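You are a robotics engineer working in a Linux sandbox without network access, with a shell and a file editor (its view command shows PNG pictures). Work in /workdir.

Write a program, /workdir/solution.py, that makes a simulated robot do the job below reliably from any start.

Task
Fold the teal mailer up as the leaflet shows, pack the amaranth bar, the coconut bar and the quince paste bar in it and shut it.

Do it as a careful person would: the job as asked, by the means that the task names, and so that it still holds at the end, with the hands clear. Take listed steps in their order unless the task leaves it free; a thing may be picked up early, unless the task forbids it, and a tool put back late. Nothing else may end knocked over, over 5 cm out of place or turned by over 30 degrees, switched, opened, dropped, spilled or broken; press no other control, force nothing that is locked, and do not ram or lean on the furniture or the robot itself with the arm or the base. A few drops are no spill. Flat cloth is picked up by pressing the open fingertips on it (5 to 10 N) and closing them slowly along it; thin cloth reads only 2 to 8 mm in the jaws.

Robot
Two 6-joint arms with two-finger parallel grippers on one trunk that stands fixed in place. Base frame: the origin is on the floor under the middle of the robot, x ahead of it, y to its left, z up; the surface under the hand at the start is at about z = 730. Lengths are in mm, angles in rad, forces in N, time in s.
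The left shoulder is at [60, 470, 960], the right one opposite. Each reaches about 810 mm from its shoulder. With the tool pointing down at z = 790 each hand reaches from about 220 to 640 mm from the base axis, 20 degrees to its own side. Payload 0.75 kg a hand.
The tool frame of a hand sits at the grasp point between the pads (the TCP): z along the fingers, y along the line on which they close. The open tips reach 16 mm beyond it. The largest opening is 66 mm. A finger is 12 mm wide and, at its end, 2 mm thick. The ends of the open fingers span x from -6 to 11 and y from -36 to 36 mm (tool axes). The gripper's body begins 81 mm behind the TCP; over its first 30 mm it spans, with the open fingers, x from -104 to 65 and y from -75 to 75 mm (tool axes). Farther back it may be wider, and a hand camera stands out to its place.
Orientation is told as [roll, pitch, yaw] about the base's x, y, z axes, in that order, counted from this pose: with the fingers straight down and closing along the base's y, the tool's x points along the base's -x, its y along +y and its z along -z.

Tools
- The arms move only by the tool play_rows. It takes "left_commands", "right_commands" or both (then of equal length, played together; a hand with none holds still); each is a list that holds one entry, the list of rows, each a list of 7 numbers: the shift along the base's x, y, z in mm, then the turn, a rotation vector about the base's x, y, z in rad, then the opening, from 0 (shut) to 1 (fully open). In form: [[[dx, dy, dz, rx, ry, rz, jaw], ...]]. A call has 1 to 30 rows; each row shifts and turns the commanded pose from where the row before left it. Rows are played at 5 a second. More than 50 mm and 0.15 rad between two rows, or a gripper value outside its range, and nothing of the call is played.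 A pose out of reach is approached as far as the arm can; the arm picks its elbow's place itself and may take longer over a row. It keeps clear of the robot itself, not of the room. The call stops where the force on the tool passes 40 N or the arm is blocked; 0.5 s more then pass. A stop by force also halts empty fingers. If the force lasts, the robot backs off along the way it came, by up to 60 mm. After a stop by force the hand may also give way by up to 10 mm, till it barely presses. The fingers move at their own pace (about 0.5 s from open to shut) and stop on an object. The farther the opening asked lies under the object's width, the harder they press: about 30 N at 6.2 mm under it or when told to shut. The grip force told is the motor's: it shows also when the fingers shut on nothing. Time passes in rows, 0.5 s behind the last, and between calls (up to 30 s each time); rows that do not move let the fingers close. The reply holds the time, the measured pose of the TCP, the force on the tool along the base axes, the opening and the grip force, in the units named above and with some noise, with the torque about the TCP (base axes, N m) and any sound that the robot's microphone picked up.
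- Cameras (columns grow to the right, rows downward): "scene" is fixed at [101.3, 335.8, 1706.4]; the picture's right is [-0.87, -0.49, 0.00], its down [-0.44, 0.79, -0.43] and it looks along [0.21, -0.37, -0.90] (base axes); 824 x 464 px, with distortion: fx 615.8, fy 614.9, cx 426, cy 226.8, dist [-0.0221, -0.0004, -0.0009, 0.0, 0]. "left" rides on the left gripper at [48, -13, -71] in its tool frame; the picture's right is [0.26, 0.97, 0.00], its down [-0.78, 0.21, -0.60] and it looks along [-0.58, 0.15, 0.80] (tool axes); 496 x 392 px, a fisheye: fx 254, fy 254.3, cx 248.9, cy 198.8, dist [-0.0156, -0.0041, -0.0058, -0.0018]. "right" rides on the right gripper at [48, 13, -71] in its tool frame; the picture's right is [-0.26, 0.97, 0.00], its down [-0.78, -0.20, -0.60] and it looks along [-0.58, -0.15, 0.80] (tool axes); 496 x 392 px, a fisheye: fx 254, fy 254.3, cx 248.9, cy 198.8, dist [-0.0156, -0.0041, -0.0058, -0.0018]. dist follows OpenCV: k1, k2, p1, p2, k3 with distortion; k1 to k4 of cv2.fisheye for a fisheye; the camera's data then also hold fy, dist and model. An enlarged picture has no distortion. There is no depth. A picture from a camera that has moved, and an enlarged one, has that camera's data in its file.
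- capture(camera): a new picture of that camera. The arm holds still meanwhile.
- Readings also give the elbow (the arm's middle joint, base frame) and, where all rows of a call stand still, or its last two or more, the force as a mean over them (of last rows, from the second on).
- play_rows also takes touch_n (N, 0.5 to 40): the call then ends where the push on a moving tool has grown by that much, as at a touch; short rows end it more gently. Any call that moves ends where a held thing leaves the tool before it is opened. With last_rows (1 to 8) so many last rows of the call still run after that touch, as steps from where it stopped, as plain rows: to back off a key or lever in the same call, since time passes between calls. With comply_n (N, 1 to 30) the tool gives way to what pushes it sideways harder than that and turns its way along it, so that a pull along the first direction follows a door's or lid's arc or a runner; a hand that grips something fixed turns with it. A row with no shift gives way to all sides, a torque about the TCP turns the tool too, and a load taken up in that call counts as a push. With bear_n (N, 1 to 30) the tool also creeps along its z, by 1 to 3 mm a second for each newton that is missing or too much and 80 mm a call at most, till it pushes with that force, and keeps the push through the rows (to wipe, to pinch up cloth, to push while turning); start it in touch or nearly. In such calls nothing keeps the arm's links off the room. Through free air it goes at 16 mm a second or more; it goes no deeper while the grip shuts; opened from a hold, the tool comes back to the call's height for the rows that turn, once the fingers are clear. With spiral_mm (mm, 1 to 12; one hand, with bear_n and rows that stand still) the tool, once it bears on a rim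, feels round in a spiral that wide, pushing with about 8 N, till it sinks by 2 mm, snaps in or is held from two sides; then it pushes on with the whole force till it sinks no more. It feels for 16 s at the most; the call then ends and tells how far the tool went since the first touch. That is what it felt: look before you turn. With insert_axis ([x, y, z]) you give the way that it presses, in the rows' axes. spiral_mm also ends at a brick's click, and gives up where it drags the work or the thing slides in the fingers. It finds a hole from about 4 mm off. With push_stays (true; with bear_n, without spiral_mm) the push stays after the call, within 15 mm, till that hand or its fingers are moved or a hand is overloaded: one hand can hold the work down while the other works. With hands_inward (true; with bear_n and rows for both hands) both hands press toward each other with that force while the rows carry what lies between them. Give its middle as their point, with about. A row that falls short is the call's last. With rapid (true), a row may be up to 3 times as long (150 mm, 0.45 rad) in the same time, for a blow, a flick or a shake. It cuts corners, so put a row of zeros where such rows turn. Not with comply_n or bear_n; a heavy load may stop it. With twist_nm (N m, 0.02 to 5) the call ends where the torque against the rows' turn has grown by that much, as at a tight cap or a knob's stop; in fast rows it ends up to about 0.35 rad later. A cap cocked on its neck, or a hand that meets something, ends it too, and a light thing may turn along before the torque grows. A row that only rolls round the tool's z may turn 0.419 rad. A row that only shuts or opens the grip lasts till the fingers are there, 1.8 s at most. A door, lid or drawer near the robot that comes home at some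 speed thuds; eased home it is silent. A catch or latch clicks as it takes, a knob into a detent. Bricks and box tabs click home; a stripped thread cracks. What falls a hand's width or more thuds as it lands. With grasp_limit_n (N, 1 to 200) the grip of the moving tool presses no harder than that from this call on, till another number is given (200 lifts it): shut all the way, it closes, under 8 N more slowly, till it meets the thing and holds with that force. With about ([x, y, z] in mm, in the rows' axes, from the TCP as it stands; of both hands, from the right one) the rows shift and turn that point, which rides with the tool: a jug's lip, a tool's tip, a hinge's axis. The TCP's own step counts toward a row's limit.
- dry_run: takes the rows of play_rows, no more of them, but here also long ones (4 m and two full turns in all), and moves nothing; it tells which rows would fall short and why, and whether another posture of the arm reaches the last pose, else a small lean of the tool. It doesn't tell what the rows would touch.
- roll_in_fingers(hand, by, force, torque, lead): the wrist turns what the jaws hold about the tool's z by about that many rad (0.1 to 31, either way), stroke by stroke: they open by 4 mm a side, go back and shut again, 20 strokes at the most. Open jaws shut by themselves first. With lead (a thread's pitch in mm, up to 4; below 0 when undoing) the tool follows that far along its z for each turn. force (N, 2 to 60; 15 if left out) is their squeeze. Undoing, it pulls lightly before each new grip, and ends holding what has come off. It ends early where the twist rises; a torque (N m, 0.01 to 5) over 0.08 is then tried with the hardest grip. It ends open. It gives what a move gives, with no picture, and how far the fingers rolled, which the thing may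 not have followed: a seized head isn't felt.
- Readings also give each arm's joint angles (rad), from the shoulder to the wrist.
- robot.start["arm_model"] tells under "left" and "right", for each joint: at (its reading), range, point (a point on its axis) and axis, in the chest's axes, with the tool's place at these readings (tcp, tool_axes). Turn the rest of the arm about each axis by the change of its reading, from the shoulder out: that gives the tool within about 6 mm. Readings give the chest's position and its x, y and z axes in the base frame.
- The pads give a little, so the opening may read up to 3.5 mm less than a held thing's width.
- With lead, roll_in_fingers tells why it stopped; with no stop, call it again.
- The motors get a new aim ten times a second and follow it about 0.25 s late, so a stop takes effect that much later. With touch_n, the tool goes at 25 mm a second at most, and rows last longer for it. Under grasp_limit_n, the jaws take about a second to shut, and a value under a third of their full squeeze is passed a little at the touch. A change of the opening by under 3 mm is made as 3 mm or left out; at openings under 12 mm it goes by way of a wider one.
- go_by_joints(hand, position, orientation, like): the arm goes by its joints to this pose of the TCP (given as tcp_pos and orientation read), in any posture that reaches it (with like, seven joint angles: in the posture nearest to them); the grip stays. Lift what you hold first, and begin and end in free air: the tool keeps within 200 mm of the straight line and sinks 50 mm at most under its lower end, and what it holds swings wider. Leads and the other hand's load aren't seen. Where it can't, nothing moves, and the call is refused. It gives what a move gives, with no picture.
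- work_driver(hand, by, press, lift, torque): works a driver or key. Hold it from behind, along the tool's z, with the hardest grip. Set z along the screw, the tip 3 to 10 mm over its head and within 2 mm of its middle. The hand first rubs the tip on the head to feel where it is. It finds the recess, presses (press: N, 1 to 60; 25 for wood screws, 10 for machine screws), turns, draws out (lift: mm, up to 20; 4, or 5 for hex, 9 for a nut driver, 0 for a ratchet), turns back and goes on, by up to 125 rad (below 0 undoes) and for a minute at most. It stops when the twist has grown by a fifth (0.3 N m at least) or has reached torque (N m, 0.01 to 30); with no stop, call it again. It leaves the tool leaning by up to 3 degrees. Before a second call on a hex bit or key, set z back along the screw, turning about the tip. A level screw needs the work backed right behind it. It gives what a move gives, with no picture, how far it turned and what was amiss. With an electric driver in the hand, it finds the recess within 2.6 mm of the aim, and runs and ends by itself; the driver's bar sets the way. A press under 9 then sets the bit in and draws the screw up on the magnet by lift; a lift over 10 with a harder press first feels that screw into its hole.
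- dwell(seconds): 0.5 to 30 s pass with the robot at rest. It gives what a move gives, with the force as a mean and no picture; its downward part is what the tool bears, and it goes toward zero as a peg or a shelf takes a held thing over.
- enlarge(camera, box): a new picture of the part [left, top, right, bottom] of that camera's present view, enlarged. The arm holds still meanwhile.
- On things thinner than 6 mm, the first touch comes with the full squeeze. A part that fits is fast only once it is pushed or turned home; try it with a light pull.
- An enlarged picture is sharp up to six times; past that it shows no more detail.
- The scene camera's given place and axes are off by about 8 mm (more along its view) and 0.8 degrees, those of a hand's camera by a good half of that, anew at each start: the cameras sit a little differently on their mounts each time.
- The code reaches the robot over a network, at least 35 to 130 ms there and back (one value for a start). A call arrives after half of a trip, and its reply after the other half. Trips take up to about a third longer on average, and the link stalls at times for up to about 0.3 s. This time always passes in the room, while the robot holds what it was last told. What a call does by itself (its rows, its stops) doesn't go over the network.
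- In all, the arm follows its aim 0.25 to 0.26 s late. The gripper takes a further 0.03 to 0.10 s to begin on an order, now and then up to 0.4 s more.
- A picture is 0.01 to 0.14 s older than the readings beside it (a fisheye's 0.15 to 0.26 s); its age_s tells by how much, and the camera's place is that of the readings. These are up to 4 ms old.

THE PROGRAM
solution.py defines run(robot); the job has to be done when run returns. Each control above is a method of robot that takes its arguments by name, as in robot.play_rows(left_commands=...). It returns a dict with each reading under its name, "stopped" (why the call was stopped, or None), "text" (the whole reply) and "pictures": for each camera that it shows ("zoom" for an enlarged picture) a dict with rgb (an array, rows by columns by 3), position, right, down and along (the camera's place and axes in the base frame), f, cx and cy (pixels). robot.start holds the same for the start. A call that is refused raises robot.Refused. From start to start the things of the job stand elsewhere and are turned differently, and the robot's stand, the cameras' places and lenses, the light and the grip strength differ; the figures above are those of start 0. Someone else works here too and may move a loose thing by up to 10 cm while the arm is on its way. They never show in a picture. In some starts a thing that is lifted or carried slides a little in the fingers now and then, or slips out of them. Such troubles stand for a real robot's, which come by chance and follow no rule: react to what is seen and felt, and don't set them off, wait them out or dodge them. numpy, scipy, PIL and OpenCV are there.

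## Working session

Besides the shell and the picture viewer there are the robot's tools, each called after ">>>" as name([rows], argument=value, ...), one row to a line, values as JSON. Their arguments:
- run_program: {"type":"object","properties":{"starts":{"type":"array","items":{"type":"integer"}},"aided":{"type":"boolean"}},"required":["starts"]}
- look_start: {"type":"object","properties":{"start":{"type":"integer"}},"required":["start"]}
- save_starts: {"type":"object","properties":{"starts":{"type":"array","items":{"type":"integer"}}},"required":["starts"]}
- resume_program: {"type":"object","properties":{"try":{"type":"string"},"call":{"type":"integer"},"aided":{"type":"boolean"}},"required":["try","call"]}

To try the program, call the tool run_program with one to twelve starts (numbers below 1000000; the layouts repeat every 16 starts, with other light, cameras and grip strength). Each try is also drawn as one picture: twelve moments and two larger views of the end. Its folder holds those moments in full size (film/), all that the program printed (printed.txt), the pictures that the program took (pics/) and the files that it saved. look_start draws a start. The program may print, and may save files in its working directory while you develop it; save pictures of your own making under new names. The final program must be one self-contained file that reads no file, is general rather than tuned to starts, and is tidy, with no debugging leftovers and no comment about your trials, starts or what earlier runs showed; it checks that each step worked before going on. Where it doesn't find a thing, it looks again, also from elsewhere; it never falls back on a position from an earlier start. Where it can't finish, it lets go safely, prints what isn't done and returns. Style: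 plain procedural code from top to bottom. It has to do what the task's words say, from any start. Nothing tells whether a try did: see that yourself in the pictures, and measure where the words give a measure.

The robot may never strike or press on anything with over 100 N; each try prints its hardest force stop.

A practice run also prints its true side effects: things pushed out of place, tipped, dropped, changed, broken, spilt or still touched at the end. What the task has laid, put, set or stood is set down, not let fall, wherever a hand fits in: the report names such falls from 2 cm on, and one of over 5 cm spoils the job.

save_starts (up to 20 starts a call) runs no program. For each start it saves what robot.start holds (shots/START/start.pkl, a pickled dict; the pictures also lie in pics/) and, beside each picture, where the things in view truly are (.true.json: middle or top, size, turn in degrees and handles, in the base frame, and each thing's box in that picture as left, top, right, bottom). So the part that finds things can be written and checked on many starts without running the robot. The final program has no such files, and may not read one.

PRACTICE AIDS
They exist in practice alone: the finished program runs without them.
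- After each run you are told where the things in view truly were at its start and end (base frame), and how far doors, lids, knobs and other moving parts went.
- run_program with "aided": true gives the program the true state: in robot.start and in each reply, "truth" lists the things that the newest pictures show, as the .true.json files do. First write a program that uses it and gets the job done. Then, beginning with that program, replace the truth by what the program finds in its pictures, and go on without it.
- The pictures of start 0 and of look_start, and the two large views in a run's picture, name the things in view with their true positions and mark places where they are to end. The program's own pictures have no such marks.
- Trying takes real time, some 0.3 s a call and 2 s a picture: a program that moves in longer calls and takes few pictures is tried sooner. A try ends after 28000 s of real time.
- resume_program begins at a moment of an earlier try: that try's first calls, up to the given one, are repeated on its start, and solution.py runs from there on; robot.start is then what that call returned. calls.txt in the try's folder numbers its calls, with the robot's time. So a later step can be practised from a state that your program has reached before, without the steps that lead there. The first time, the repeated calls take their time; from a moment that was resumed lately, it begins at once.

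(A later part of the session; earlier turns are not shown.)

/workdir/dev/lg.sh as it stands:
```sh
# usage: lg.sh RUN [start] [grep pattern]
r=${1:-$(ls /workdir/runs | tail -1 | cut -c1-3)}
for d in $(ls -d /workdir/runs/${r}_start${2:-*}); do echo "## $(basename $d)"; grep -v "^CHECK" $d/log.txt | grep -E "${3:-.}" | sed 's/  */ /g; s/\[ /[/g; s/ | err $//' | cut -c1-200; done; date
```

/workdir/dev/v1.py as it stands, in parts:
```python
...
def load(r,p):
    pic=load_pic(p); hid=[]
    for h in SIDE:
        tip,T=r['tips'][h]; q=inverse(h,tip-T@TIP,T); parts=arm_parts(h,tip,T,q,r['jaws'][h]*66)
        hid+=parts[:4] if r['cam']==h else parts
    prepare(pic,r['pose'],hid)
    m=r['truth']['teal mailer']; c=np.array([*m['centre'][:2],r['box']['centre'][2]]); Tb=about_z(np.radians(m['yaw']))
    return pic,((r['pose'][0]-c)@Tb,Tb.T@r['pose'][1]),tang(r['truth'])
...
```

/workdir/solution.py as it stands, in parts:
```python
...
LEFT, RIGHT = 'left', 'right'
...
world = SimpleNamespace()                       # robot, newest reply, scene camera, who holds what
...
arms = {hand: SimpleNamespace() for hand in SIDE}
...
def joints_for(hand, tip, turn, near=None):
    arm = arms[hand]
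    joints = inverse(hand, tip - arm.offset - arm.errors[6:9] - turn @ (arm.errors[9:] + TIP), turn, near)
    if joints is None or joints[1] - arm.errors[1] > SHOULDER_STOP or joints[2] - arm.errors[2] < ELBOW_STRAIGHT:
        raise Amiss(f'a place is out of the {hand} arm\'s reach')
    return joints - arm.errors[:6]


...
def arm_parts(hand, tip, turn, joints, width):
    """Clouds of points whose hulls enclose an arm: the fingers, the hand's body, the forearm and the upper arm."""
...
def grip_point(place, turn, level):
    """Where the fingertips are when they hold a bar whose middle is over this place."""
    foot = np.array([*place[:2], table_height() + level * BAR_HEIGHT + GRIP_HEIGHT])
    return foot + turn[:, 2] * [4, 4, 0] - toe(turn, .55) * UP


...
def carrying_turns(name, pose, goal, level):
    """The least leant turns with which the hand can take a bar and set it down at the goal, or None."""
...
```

```bash
cd /workdir; sh dev/lg.sh 063 | cut -c1-170; sh dev/lg.sh 062 42 | cut -c1-150
```

```text
## 063_start20
STEP 22 shut the lid
[462 t=912] look l 177 0.89 [8 -6 0] (381,-34,-90,t0)
[467 t=919] look r 111 0.98 [3 1 -1] (381,-34,-90,t0) Ltop=87 Linner=92 | err Ltop=-6 Linner=6
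[470 t=927] tipped Ltop=92 Linner=88 lid=53 (381,-34,-90,t0) tip [51 -4 103] miss [3 2 -1] F [-1 3 3] w 0.0
[473 t=931] look r 152 0.77 [1 -1 1] (381,-33,-90,t0) back=91 lid=13 | err Ltop=-11 Linner=10
[476 t=936] look r 106 1.0 [-2 2 -1] (381,-33,-90,t0) | err Ltop=-11 Linner=10
[479 t=941] lid (32, 88) lid=36 tuck=82 (381,-33,-90,t0) tip [10 -7 122] miss [0 -1 0] F [-5 6 0] w 45.5
[481 t=944] lid (40, 104) lid=44 tuck=94 (381,-33,-90,t0) tip [8 -15 112] miss [-2 -3 1] F [-4 4 1] w 39.8
[483 t=946] lid (50, 114) lid=52 tuck=107 (381,-33,-90,t0) tip [8 -21 100] miss [-2 -3 1] F [-5 4 0] w 34.2
[485 t=948] lid (58, 114) lid=61 (381,-33,-90,t0) tip [8 -27 88] miss [-2 -3 -1] F [-1 0 5] w 34.0
[487 t=950] lid (66, 114) lid=69 tuck=105 (381,-33,-90,t0) tip [8 -30 77] miss [-2 -3 -1] F [-2 0 3] w 34.0
[489 t=952] lid (70, 108, 10) lid=72 tuck=103 (381,-33,-90,t0) tip [12 -34 68] miss [2 0 -3] F [0 2 2] w 48.5
[491 t=953] lid (78, 100, 18) lid=79 tuck=99 (381,-33,-90,t0) tip [10 -40 56] miss [0 0 -1] F [-1 2 4] w 59.0
[493 t=955] lid (90, 90, 14) lid=89 tuck=91 (381,-33,-90,t0) tip [10 -39 40] miss [0 0 0] F [-1 1 4] w 59.0
[495 t=956] down lid=91 tuck=88 (381,-33,-90,t0) tip [11 -40 37] miss [1 -2 -4] F [-3 3 10] w 60.0
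[500 t=991] look r 172 0.9 [-1 -2 2] (381,-33,-90,t0) | err Ltop=-11 Linner=11
END [503 t=999] (381,-33,-90,t0) Ltop=92 Louter=90 LFear=89 Lwing=95 Linner=87 LBear=90 Rwing=94 Rtop=83 Router=90 front=89 back=91 RFear=89 RBear=90 Rinner=97 lid=91 tuc
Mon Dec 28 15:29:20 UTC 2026
## 062_start42
VARIANT 100 6 15 12 6
STEP 0 find the mailer
STEP 1 make room on the table
[24 t=39] saw ama [554. 109. -1.] 108 1.34 true [550, 112, 738] -71 t0
[28 t=45] ama gripped true [549, 111, 738] -71 t0 tip [556. 107. 733.] w 34.4 g 4.8 (424,-62,160,t0) 
[33 t=52] ama down true [535, 151, 738] 1 t0 tip [543. 149. 732.] w 34.4 g 6.1 (424,-62,160,t0) 
[36 t=56] ama left true [535, 151, 738] 1 t0 tip [528. 151. 817.] w 44.4 g 0.0 (424,-62,160,t0) 
[42 t=66] saw ama [539. 148. 1.] -1 1.31 true [535, 151, 738] 1 t0
[44 t=68] saw coc [407. 127. -1.] 140 1.3 true [402, 129, 738] 141 t0
[48 t=75] coc gripped true [402, 129, 738] 141 t0 tip [409. 127. 732.] w 31.4 g 8.8 (424,-62,160,t0) 
 TEXT 49 stopped in row 3 (left hand): the held thing left the tool; the commanded pose is now the measured one
[49 t=77] AMISS make room on the table | a move was cut short (stopped in row 3 (left hand): the held thing left the tool; the commanded pose is now t
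[62 t=94] saw ama [539. 147. 1.] -1 1.3 true [535, 151, 738] 1 t0
[64 t=97] saw coc [408. 128. -1.] 140 1.31 true [403, 130, 738] 141 t0
[69 t=104] coc gripped true [402, 129, 738] 141 t0 tip [407. 128. 733.] w 31.4 g 8.9 (424,-62,160,t0) 
[74 t=110] coc down true [533, 152, 753] -179 t0 tip [539. 149. 748.] w 31.4 g 9.2 (424,-62,160,t0) 
[77 t=114] coc left true [533, 152, 754] -179 t0 tip [539. 147. 839.] w 40.3 g 0.1 (424,-62,160,t0) 
STEP 2 crease the tuck flap
 drag l way [-152. 40.] lag [-4. 7. -0.] F [8. -1. 7.] spot [-50. -82.]
 drag r way [149. 27.] lag [1. -2. 0.] F [-7. -5. 10.] spot [-0. 236.]
[89 t=139] dragged 0.5 0.5 est (369,-47,-156) (365,-46,-154,t0) 
 drag l way [-95. -16.] lag [-3. 6. -0.] F [6. -0. 9.] spot [-50. -82.]
 drag r way [60. 80.] lag [1. -3. -0.] F [-5. -8. 14.] spot [0. 236.]
[96 t=152] dragged 0.5 0.5 est (337,-42,-128) (332,-42,-127,t0) 
 drag l way [-160. 20.] lag [-4. 6. 0.] F [6. -2. 6.] spot [-178. 0.]
 drag r way [1. 128.] lag [3. -5. 0.] F [-3. -10. 16.] spot [0. 236.]
[103 t=165] dragged 1 1 est (292,-45,-96) (288,-46,-95,t0) 
 drag l way [-25. -14.] lag [-3. 4. -0.] F [5. -0. 4.] spot [-178. -0.]
 drag r way [-4. 11.] lag [0. -3. 0.] F [-6. -9. 16.] spot [0. 236.]
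[110 t=177] dragged 1 1 est (291,-55,-91) (287,-56,-90,t0) 
[112 t=180] look l 100 0.85 [1 -1 0] (287,-56,-90,t0)
[116 t=187] look r 111 0.98 [0 1 1] (287,-56,-90,t0)
[122 t=196] prising tuck=34 (282,-51,-92,t0) tip [29 215 36] miss [10 -1 -7] F [-4 17 1] w 65.9
[124 t=198] prised tuck=12 (282,-51,-92,t0) tip [18 233 41] miss [0 0 -1] F [4 -8 0] w 65.9
[126 t=199] look r 88 0.97 [-5 6 1] (282,-51,-92,t0)
[133 t=209] bent tuck=100 (281,-51,-92,t0) tip [40 171 49] miss [1 0 2] F [-1 8 0] w 65.9
[137 t=214] look r 74 0.93 [-1 0 1] (281,-51,-92,t0) tuck=52
[141 t=220] bent tuck=115 (281,-51,-92,t0) tip [40 162 44] miss [1 -2 -2] F [-4 8 -3] w 65.9
[145 t=225] look r 76 0.94 [0 0 1] (281,-51,-92,t0) tuck=62
STEP 3 lift the lid off the table
 drag l way [-11. -10.] lag [4. 7. -0.] F [7. 6. 19.] spot [-178. 30.]
 drag r way [13. -11.] lag [1. 2. 0.] F [-9. 3. 16.] spot [178. 30.]
[153 t=239] dragged 1 1 est (288,-55,-90) (284,-56,-88,t0) 
[155 t=242] look l 115 0.85 [0 0 0] (284,-56,-88,t0)
[159 t=250] look r 149 0.93 [2 1 2] (284,-56,-88,t0)
[162 t=255] bent back=2 (283,-56,-88,t0) tip [35 121 140] miss [2 -3 -4] F [-4 5 -2] w 65.9
[165 t=259] look r 210 0.92 [1 0 2] (283,-56,-88,t0)
[165 t=259] AMISS lift the lid off the table | the lid does not lift off the table | at ['lift_back']
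HALTED
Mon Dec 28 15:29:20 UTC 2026
```

View /workdir/runs/063_start20/film.png

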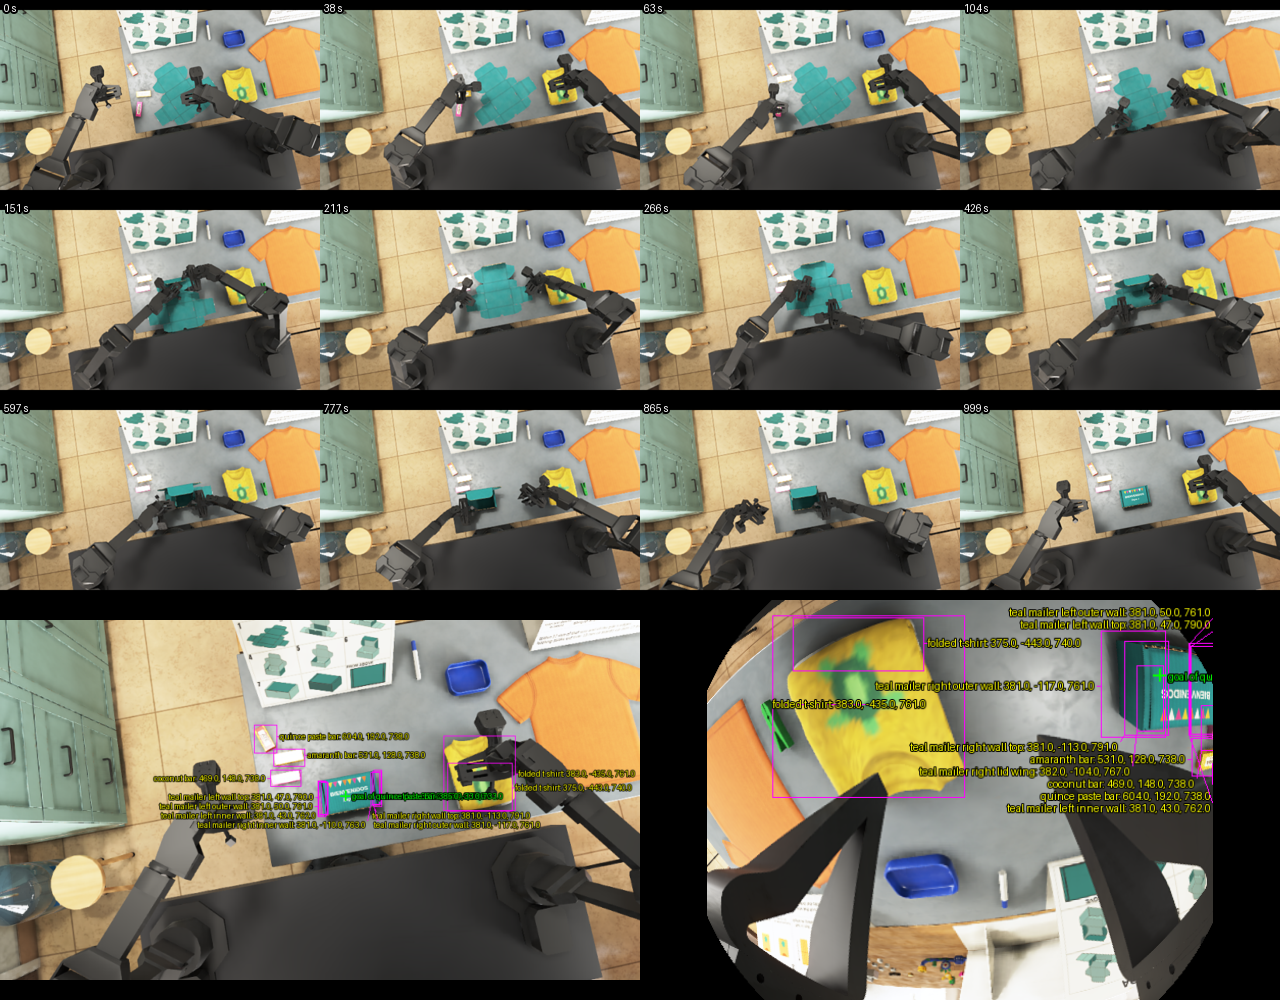

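```bash
cd /workdir; sh dev/lg.sh 062 26 'drag|true' | cut -c1-120; sh dev/lg.sh 062 30 'drag|true|TEXT|AMISS' | cut -c1-220; sh dev/lg.sh 062 44 'drag|gripped' | cut -c1-120
```

```text
## 062_start26
[24 t=37] saw qui [637. 75. -1.] 106 1.27 true [631, 82, 738] 107 t0
[26 t=39] saw ama [557. 106. -0.] 108 1.27 true [550, 112, 738] -71 t0
[31 t=46] ama gripped true [550, 111, 739] -71 t0 tip [559. 100. 741.] w 35.3 g 7.1 (424,-62,160,t0) 
[36 t=52] ama down true [631, 86, 754] -73 t1 tip [639. 73. 755.] w 35.6 g 7.2 (424,-62,160,t0) 
[39 t=55] ama left true [629, 86, 754] -73 t0 tip [609. 126. 819.] w 44.5 g 0.0 (424,-62,160,t0) 
[45 t=64] saw coc [407. 127. -1.] 140 1.32 true [402, 129, 738] 141 t0
[50 t=70] coc gripped true [400, 126, 738] 141 t0 tip [409. 122. 734.] w 31.6 g 5.1 (424,-62,160,t0) 
[55 t=77] coc down true [484, 150, 738] -179 t0 tip [494. 147. 734.] w 31.6 g 5.2 (424,-62,160,t0) 
[58 t=80] coc left true [484, 150, 738] -179 t0 tip [492. 145. 828.] w 39.5 g 0.2 (424,-62,160,t0) 
 drag l way [-152. 40.] lag [-2. 4. -0.] F [6. -2. 5.] spot [-50. -82.]
 drag r way [148. 28.] lag [2. -4. -0.] F [-8. -4. 9.] spot [0. 236.]
[70 t=104] dragged 0.5 0.5 est (383,-46,-159) (379,-44,-158,t0) 
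 drag l way [-105. -14.] lag [-1. 4. 0.] F [5. -4. 4.] spot [-50. -82.]
 drag r way [63. 79.] lag [2. -3. 0.] F [-6. -6. 10.] spot [0. 236.]
[77 t=117] dragged 0.5 0.5 est (351,-39,-132) (347,-38,-131,t0) 
 drag l way [-183. 25.] lag [-4. 5. 0.] F [5. -2. 3.] spot [-178. 0.]
 drag r way [-2. 138.] lag [3. -0. 0.] F [-6. -9. 11.] spot [0. 236.]
[84 t=130] dragged 1 1 est (294,-39,-97) (290,-39,-96,t0) 
 drag l way [-29. -20.] lag [-4. 3. 0.] F [4. -1. 2.] spot [-178. -0.]
 drag r way [-5. 9.] lag [0. -2. -0.] F [-3. -7. 12.] spot [0. 236.]
[91 t=141] dragged 1 1 est (290,-48,-93) (286,-49,-92,t0) 
 drag l way [-13. -11.] lag [1. 3. -0.] F [2. 7. 13.] spot [-178. -0.]
 drag r way [8. -12.] lag [-2. -2. 0.] F [1. 2. 1.] spot [178. 0.]
[98 t=151] dragged 1 1 est (289,-59,-91) (286,-60,-90,t0) 
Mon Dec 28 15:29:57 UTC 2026
## 062_start30
[24 t=39] saw qui [607. 131. -0.] 158 1.33 true [597, 139, 738] 160 t0
[26 t=42] saw ama [342. 70. -3.] 80 1.34 true [334, 78, 738] -100 t0
[30 t=49] ama gripped true [336, 77, 738] -99 t0 tip [343. 67. 734.] w 34.3 g 5.9 (438,-93,-130,t0) 
[35 t=56] ama down true [592, 141, 751] -20 t0 tip [606. 131. 746.] w 34.7 g 6.1 (438,-93,-130,t0) 
[38 t=60] ama left true [592, 143, 753] -21 t0 tip [581. 142. 832.] w 44.5 g 0.1 (438,-93,-130,t0) 
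[44 t=69] saw ama [601. 135. 16.] 158 1.23 true [592, 143, 753] -21 t0
[46 t=72] saw coc [268. 115. -1.] 107 1.3 true [259, 122, 738] 108 t0
[49 t=76] AMISS make room on the table | a move was cut short (out of reach) | at ['clear_work_zone', 'move_bar', 'take_bar']
[61 t=93] saw ama [601. 135. 16.] 158 1.2 true [592, 143, 753] -21 t0
[63 t=97] saw coc [268. 115. -1.] 107 1.29 true [259, 122, 738] 108 t0
[67 t=102] coc gripped true [260, 122, 738] 108 t0 tip [270. 111. 733.] w 31.6 g 9.2 (438,-93,-130,t0) 
[72 t=111] coc down true [589, 144, 767] 160 t0 tip [604. 134. 767.] w 31.6 g 9.1 (438,-93,-130,t0) 
[75 t=115] coc left true [589, 144, 769] 160 t0 tip [579. 145. 852.] w 40.6 g 0.1 (438,-93,-130,t0) 
 drag l way [-274. 85.] lag [2. 10. -3.] F [9. -1. 5.] spot [-178. 0.]
 drag r way [-39. -4.] lag [-6. -1. 1.] F [3. 1. -1.] spot [178. 0.]
[87 t=140] dragged 1 1 est (318,-59,-101) (311,-55,-100,t0) 
 drag l way [-65. 3.] lag [-4. 5. -0.] F [6. -2. 6.] spot [-178. -0.]
 drag r way [3. -4.] lag [-1. -3. -0.] F [0. 1. 0.] spot [178. 0.]
[94 t=151] dragged 1 1 est (298,-61,-93) (291,-57,-92,t0) 
 drag l way [-21. 1.] lag [-3. 3. -0.] F [7. -4. 5.] spot [-178. -0.]
 drag r way [-1. 1.] lag [-3. -1. -0.] F [3. -2. 18.] spot [178. 0.]
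[101 t=162] dragged 1 1 est (290,-60,-91) (284,-56,-90,t0) 
[149 t=226] AMISS lift the lid off the table | the lid does not lift off the table | at ['lift_back']
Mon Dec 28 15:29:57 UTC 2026
## 062_start44
[29 t=43] qui gripped true [522, 119, 738] -54 t0 tip [525. 111. 734.] w 26.7 g 13.3 (313,-87,-76,t0) 
[47 t=72] ama gripped true [416, 149, 738] 25 t0 tip [418. 145. 732.] w 32.9 g 15.4 (313,-87,-76,t0) 
 drag l way [1. 34.] lag [-3. 6. -0.] F [3. -6. 4.] spot [-113. 0.]
 drag r way [-65. 26.] lag [-4. -2. -2.] F [5. 1. 1.] spot [178. 0.]
[75 t=116] dragged 1 1 est (294,-63,-85) (294,-60,-84,t0) 
 drag l way [8. 3.] lag [-1. 2. -0.] F [-6. 2. 12.] spot [-178. -0.]
 drag r way [-21. 2.] lag [-2. -2. 0.] F [4. 1. 2.] spot [178. 0.]
[82 t=126] dragged 1 1 est (290,-61,-89) (291,-58,-88,t0) 
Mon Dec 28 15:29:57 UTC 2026
```

```bash
cd /workdir; sed -n '45,50p' runs/062_start30/calls.txt; mkdir -p /tmp/x_start30; cd /tmp/x_start30; python3 - <<'E'
exec(open('/workdir/solution.py').read())
import json
np.set_printoptions(precision=2)
d=pickle.load(open('/workdir/runs/062_start30/s1.pkl','rb')); vars(world).update(d['world']); vars(box).update(d['box'])
for h in arms: vars(arms[h]).update(d['arms'][h])
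world.set_on={'amaranth bar':'quince paste bar'}
pose=np.array([268,115,np.radians(107)]); goal=np.array([601,135,np.radians(158)])
t=carrying_turns('coconut bar',pose,goal,2)
for T,p,l in ((t[0],pose,0),(t[1],goal,2)):
    for back in (90,30,0):
        tip=grip_point(p,T,l)-back*T[:,2]; q=joints_for(LEFT,tip,T); H=np.vstack(arm_parts(LEFT,tip,T,q,56)[:7])
        print(back,q,'lean',np.degrees(np.arccos(-T[2,2])).round(),'plat',np.maximum(H[:,0]-182,H[:,2]-836).min().round())
E
```

```text
45 72.3 s play_rows
46 72.6 s capture
47 74.5 s play_rows
48 75.5 s play_rows
49 76.2 s play_rows
50 77.0 s go_by_joints
90 [ 1.    0.21  2.14  0.09  0.59 -0.46] lean 16.0 plat 27.0
30 [ 1.01  0.4   2.11  0.14  0.44 -0.5 ] lean 16.0 plat 5.0
0 [ 1.02  0.5   2.07  0.18  0.38 -0.53] lean 16.0 plat -3.0
90 [ 0.59  0.84  0.92 -0.12  1.18  0.17] lean 16.0 plat 287.0
30 [ 0.59  0.98  0.83 -0.12  1.12  0.17] lean 16.0 plat 303.0
0 [ 0.58  1.07  0.76 -0.12  1.1   0.17] lean 16.0 plat 310.0
```

```bash
cd /workdir; for d in runs/05[0-9]_* runs/06[0-2]_*; do [ -f $d/log.txt ] && grep -B1 -A1 -E "held thing left" $d/log.txt | grep -A2 -E "gripped" | grep -v "^--" | sed "s|^|$(basename $d) |" | sed 's/  */ /g; s/the held thing left the tool; the commanded pose is now the measured one//g' | cut -c1-210; done; grep -n -A12 "held thing left" runs/060_start26/log.txt | head -20 | cut -c1-160
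```

```text
058_start22 [28 t=44] coc gripped true [311, 215, 738] -100 t0 tip [315. 214. 733.] w 31.7 g 5.0 (335,-59,-71,t0) 
058_start22 TEXT 30 stopped in row 15 (left hand): 
058_start22 [30 t=50] AMISS make room on the table | a move was cut short (stopped in row 15 (left hand): ) | at ['clear_work_zone', 'move_bar', 'move']
058_start26 [50 t=70] coc gripped true [403, 129, 738] 141 t0 tip [412. 125. 735.] w 31.9 g 3.5 (424,-62,160,t0) 
058_start26 TEXT 51 stopped in row 5 (left hand): 
058_start26 [51 t=74] AMISS make room on the table | a move was cut short (stopped in row 5 (left hand): ) | at ['clear_work_zone', 'move_bar', 'lift']
059_start26 [31 t=46] ama gripped true [550, 111, 738] -71 t0 tip [558. 103. 738.] w 36.7 g 4.9 (424,-62,160,t0) 
059_start26 TEXT 32 stopped in row 3 (left hand): 
059_start26 [32 t=50] AMISS make room on the table | a move was cut short (stopped in row 3 (left hand): ) | at ['clear_work_zone', 'move_bar', 'lift']
060_start26 [620 t=1376] coc gripped true [490, 151, 738] -178 t0 tip [500. 149. 733.] w 31.6 g 5.2 (373,-33,-89,t0) front=88 lid=-44
060_start26 TEXT 622 stopped in row 13 (left hand): 
060_start26 [622 t=1382] AMISS pack the first bar | a move was cut short (stopped in row 13 (left hand): ) | at ['pack_bar', 'move', 'play']
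062_start42 [48 t=75] coc gripped true [402, 129, 738] 141 t0 tip [409. 127. 732.] w 31.4 g 8.8 (424,-62,160,t0) 
062_start42 TEXT 49 stopped in row 3 (left hand): 
062_start42 [49 t=77] AMISS make room on the table | a move was cut short (stopped in row 3 (left hand): ) | at ['clear_work_zone', 'move_bar', 'lift']
123:  TEXT 408 stopped in row 6 (left hand): the held thing left the tool; the commanded pose is now the measured one
124-[412 t=779]   snapped back=84 Ltop=70 Linner=107 (364,-60,-90,t0) tip [-80 -18  15] miss [0 0 0] F [ 1  0 -1] w 14.3
125-  TEXT 416 heard: click
126-[417 t=785]   pinch back=86 Ltop=82 Linner=99 (363,-59,-89,t0) tip [-83 -23  14] miss [-3 -3 -4] F [12  7 16] w 8.7
127-[422 t=794]  look l 104 0.8 [ 1  1 -2] (364,-61,-91,t4) front=90 back=88 | err RFear=24
128-CHECKPOINT s13 after call 424 clock 803.4
129-STEP 13 lean the lid clear of the right side
130-[430 t=814]  look l 110 0.96 [ 1  8 -1] (370,-61,-84,t1)  | err RFear=24
131-[433 t=821]   bent front=88 back=83 lid=-15 tuck=86 (370,-61,-84,t0) tip [-31  42 162] miss [ 1 -3  1] F [-7 -6  0] w 0.0
132-[435 t=825]  look l 134 0.96 [-2 -2  1] (370,-61,-84,t0) back=88 lid=-2 | err RFear=24
133-CHECKPOINT s14 after call 435 clock 824.6
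134-STEP 14 raise the right side
135-[442 t=840]  look l 73 0.94 [ 4 -3  0] (374,-58,-84,t0) tuck=90 | err RFear=24
--
153:  TEXT 486 stopped in row 5 (right hand): the held thing left the tool; the commanded pose is now the measured one
154-[490 t=917]   snapped Rtop=50 Rinner=123 (366,47,-92,t1) tip [ 79 -21  12] miss [0 0 0] F [-2  0 -1] w 14.6
155-[495 t=924]   pinch Rtop=61 Rinner=119 (365,46,-93,t1) tip [ 82 -25  14] miss [ 2 -5 -4] F [-9  2 15] w 8.4
156-[499 t=928]   pinch Rtop=65 Rinner=115 (363,44,-94,t0) tip [ 84 -27  12] miss [ 4 -7 -6] F [-25   5  21] w 8.4
157-[503 t=932]   pinch Rtop=70 Rinner=110 (362,43,-94,t0) tip [ 85 -28  12] miss [ 5 -8 -6] F [-25   2  18] w 8.4
158-[508 t=940]  look r 91 0.71 [-5  3 -2] (365,47,-92,t1) Rtop=39 Rinner=72 | err Rtop=42 Rinner=26
```

```bash
cd /workdir; wc -l src/*.py dev/*.py; cat dev/g1.py; cat dev/mk.sh; cat dev/harness.py
```

```text
   167 src/a_geom.py
   241 src/b_arm.py
   237 src/c_see.py
   232 src/d_track.py
    93 src/e_drag.py
   203 src/f_fold.py
   233 src/g_sides.py
   108 src/h_lid.py
    98 src/i_bars.py
   254 src/j_pack.py
    75 src/k_main.py
     8 dev/b0.py
    19 dev/b1.py
    66 dev/base.py
    74 dev/dry.py
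    15 dev/e1.py
    19 dev/e10.py
    14 dev/e2.py
    21 dev/e3.py
    10 dev/e4.py
    18 dev/e5.py
    15 dev/e6.py
    17 dev/e7.py
    24 dev/e8.py
    20 dev/e9.py
     4 dev/ed.py
    42 dev/exp.py
     2 dev/f1.py
    67 dev/f10.py
    62 dev/f11.py
    28 dev/f12.py
    44 dev/f13.py
    15 dev/f14.py
    20 dev/f15.py
    18 dev/f16.py
    26 dev/f17.py
    14 dev/f18.py
    34 dev/f2.py
    33 dev/f3.py
    38 dev/f4.py
    31 dev/f5.py
    45 dev/f6.py
    32 dev/f7.py
    19 dev/f8.py
    32 dev/f9.py
    10 dev/g1.py
    37 dev/hand.py
    76 dev/harness.py
    28 dev/kin.py
    13 dev/lay.py
     4 dev/lib.py
    15 dev/lib2.py
    77 dev/model.py
    13 dev/mont.py
   134 dev/mot.py
    47 dev/mot2.py
     7 dev/opt.py
    15 dev/p1.py
    12 dev/p10.py
    18 dev/p11.py
    23 dev/p2.py
    10 dev/p3.py
    16 dev/p4.py
    19 dev/p5.py
    13 dev/p6.py
    16 dev/p7.py
    13 dev/p8.py
    10 dev/p9.py
    12 dev/pic.py
    36 dev/pk.py
    63 dev/pl.py
    49 dev/pl2.py
    21 dev/rect.py
    21 dev/rect2.py
    14 dev/t1.py
    14 dev/t10.py
    17 dev/t11.py
    17 dev/t2.py
    56 dev/t3.py
    14 dev/t4.py
    22 dev/t5.py
     5 dev/t6.py
    11 dev/t7.py
    29 dev/t8.py
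    10 dev/t9.py
     9 dev/u1.py
    21 dev/u2.py
     6 dev/u3.py
    31 dev/u4.py
    39 dev/v1.py
     5 dev/v2.py
     9 dev/v3.py
    16 dev/w1.py
  4060 total
TUCK_TOP, TUCK_WANTED = [(100, 58), (112, 65), (128, 74)][START % 3]
FRONT_BRACE, FRONT_FORCE = [(6, 15), (6, 19)][START // 3 % 2]
DRAG_PRESS, DRAG_PULL = {26: (8, 4.5), 30: (12, 6), 42: (12, 6), 44: (8, 4.5), 46: (6, 3.5)}.get(START, (8, 4))
SQUEEZE, BAR_GRIP = (16, 16) if START == 44 else (5, 8)
LID_BACK, TUCK_IN = -88, 114
MAXAMISS = 0 if START == 20 else 1
def body(robot):
    if robot.start['clock'] > 5:
        resume(robot, '061_start20/s19'); steps(22, 22); return
    note('VARIANT', TUCK_TOP, FRONT_BRACE, FRONT_FORCE, DRAG_PRESS, DRAG_PULL); begin(robot); steps(0, 3); slide_to(FRONT_PLACE, SIDE_SPOTS)
cd /workdir; cat src/[a-y]_*.py dev/harness.py dev/$1.py > solution.py; python3 -m py_compile solution.py

# ---- dev harness
import builtins, pickle, traceback, copy
np.set_printoptions(precision=1, suppress=True, linewidth=220)
_log = open('log.txt', 'w'); TRUTH = {}; REC = []; LEADLOG = []
def note(*a): builtins.print(*a, file=_log, flush=True)
SHORT = {'back wall': 'back', 'front wall': 'front', 'lid': 'lid', 'tuck flap': 'tuck'}
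for _h in SIDE:
    for _c, _d in (('outer wall', 'outer'), ('wall top', 'top'), ('inner wall', 'inner'), ('front ear', 'front ear'), ('back ear', 'back ear'), ('lid wing', 'wing')): SHORT[_h + ' ' + _c] = _h + ' ' + _d
def true_angles(): return {SHORT[k[12:]]: t['now'] for k, t in TRUTH.items() if 'now' in t and k[12:] in SHORT}
class Spy:
    def __init__(s, r, n=0):
        s.r, s.n, s.start, s.Refused = r, n, r.start, r.Refused; s.keep(r.start)
    def keep(s, r):
        for t in r.get('truth') or []: TRUTH[t['name']] = t
    def __getattr__(s, k):
        def f(**kw):
            s.n += 1; r = getattr(s.r, k)(**kw); s.keep(r)
            if k in ('capture', 'enlarge'):
                cam = kw['camera']
                try: pose = world.scene_camera if cam == 'scene' else hand_camera(cam)
                except Exception: pose = None
                REC.append(dict(n=s.n, kind=k, cam=cam, pose=pose, box=copy.deepcopy(vars(box)), truth=copy.deepcopy(TRUTH), fresh=[t['name'] for t in r.get('truth') or []], tips={h: tip_pose(h) for h in SIDE}, jaws={h: arms[h].jaw for h in SIDE}))
            else:
                for l in r['text'].split('\n'):
                    if not l.startswith(('left', 'right', 'chest', 'clock', 'stops so')) and l.strip(): note('  TEXT', s.n, l[:200])
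            return r
        return f
def short(a): return ' '.join(f"{''.join(w[0] for w in k.split()[:-1]).upper()}{k.split()[-1]}={v:.0f}" for k, v in a.items() if abs(v) > 1.5)
def brief(a): return ' '.join(f"{''.join(w[0] for w in k.split()[:-1]).upper()}{k.split()[-1]}={v:.0f}" for k, v in a.items())
def where():
    m = TRUTH.get('teal mailer'); return f"({m['centre'][0]:.0f},{m['centre'][1]:.0f},{m['yaw']:.0f},t{m['tilt']})" if m else ''
def changed(keys=()):
    a, told = true_angles(), vars(world).setdefault('told', {}); c = {k: v for k, v in a.items() if abs(v - told.get(k, 0)) > 1.5 or k in keys}; told.update(c); return brief(c)
def stamp(): return f'[{world.robot.n} t={world.reply["clock"]:.0f}]'
def tell(tag=''): note(stamp(), tag, f'est ({box.centre[0]:.0f},{box.centre[1]:.0f},{np.degrees(heading(box.turn)):.0f})', where(), changed())
def looked(hand, fitting, share, moved, angles):
    a = true_angles(); note(stamp(), ' look', hand[0], fitting, round(share, 2), np.round(moved).astype(int), where(), changed(), '| err', brief({k: angles.get(k, 0) - v for k, v in a.items() if abs(angles.get(k, 0) - v) > 5}))
SHOTS = True
def shot(hand, tag, keys=()):
    if SHOTS: time.sleep(.2); world.robot.capture(camera=hand)
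    note(stamp(), ' ', tag, changed(keys), where(), 'tip', np.round(in_box(tip_pose(hand)[0])).astype(int), 'miss', np.round((tip_pose(hand)[0] - tip_pose(hand, arms[hand].joints)[0]) @ box.turn).astype(int), 'F', np.round(np.array(world.reply[hand + '_ft_force']) @ box.turn).astype(int), 'w', world.reply[hand + '_width'])
def bar_true(name):
    t = TRUTH.get(name); return f"true {[round(v) for v in t['centre']]} {t['yaw']:.0f} t{t['tilt']}" if t else ''
def saw_bar(name, seen, mark): note(stamp(), ' saw', name[:3], *([np.round(seen[[0, 1, 3]]), round(np.degrees(seen[2]))] if mark else []), round(mark, 2), bar_true(name))
def bar_shot(name, tag):
    if SHOTS: time.sleep(.2); world.robot.capture(camera=LEFT)
    note(stamp(), ' ', name[:3], tag, bar_true(name), 'tip', np.round(tip_pose(LEFT)[0]), 'w', world.reply['left_width'], 'g', world.reply['left_gripper_force'], where(), changed())
class Halt(Exception): pass
MAXAMISS = 99
def amiss(goal, trouble):
    note(stamp(), 'AMISS', goal, '|', str(trouble)[:150], '| at', [f.name for f in traceback.extract_tb(trouble.__traceback__)][1:4]); world.amisses = vars(world).get('amisses', 0) + 1
    if world.amisses > MAXAMISS: raise Halt()
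def checkpoint(name):
    w = {k: v for k, v in vars(world).items() if k not in ('robot', 'reply', 'amisses')}
    pickle.dump(dict(world=w, box=vars(box), arms={h: vars(a) for h, a in arms.items()}, n=world.robot.n, truth=TRUTH), open(name + '.pkl', 'wb')); note('CHECKPOINT', name, 'after call', world.robot.n, 'clock', world.reply['clock'])
def resume(robot, path):
    d = pickle.load(open('/workdir/runs/' + path + '.pkl', 'rb')); TRUTH.update(d['truth'])
    vars(world).update(d['world']); vars(box).update(d['box'])
    for h in arms: vars(arms[h]).update(d['arms'][h])
    world.robot, world.reply = robot, robot.start; robot.n = d['n']
def steps(first=0, last=99):
    for i, step in list(enumerate(STEPS))[first:last + 1]:
        note('STEP', i, step[0])
        if not attempt(*step): return note('FAILED', i)
        checkpoint(f's{i + 1}')
    note('END', stamp(), where(), short(true_angles()))
def run(robot):
    try: body(Spy(robot))
    except Halt: note('HALTED')
    except Exception: note(traceback.format_exc())
    finally: pickle.dump(REC, open('rec.pkl', 'wb'))
import os
START = int(os.getcwd().split('start')[-1].split('_')[0])
def cheat():
    m = TRUTH['teal mailer']; box.centre = np.array([*m['centre'][:2], box.centre[2]]); box.turn = about_z(np.radians(m['yaw'])); box.angles = {k: v for k, v in true_angles().items() if abs(v) > 1.5}
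```

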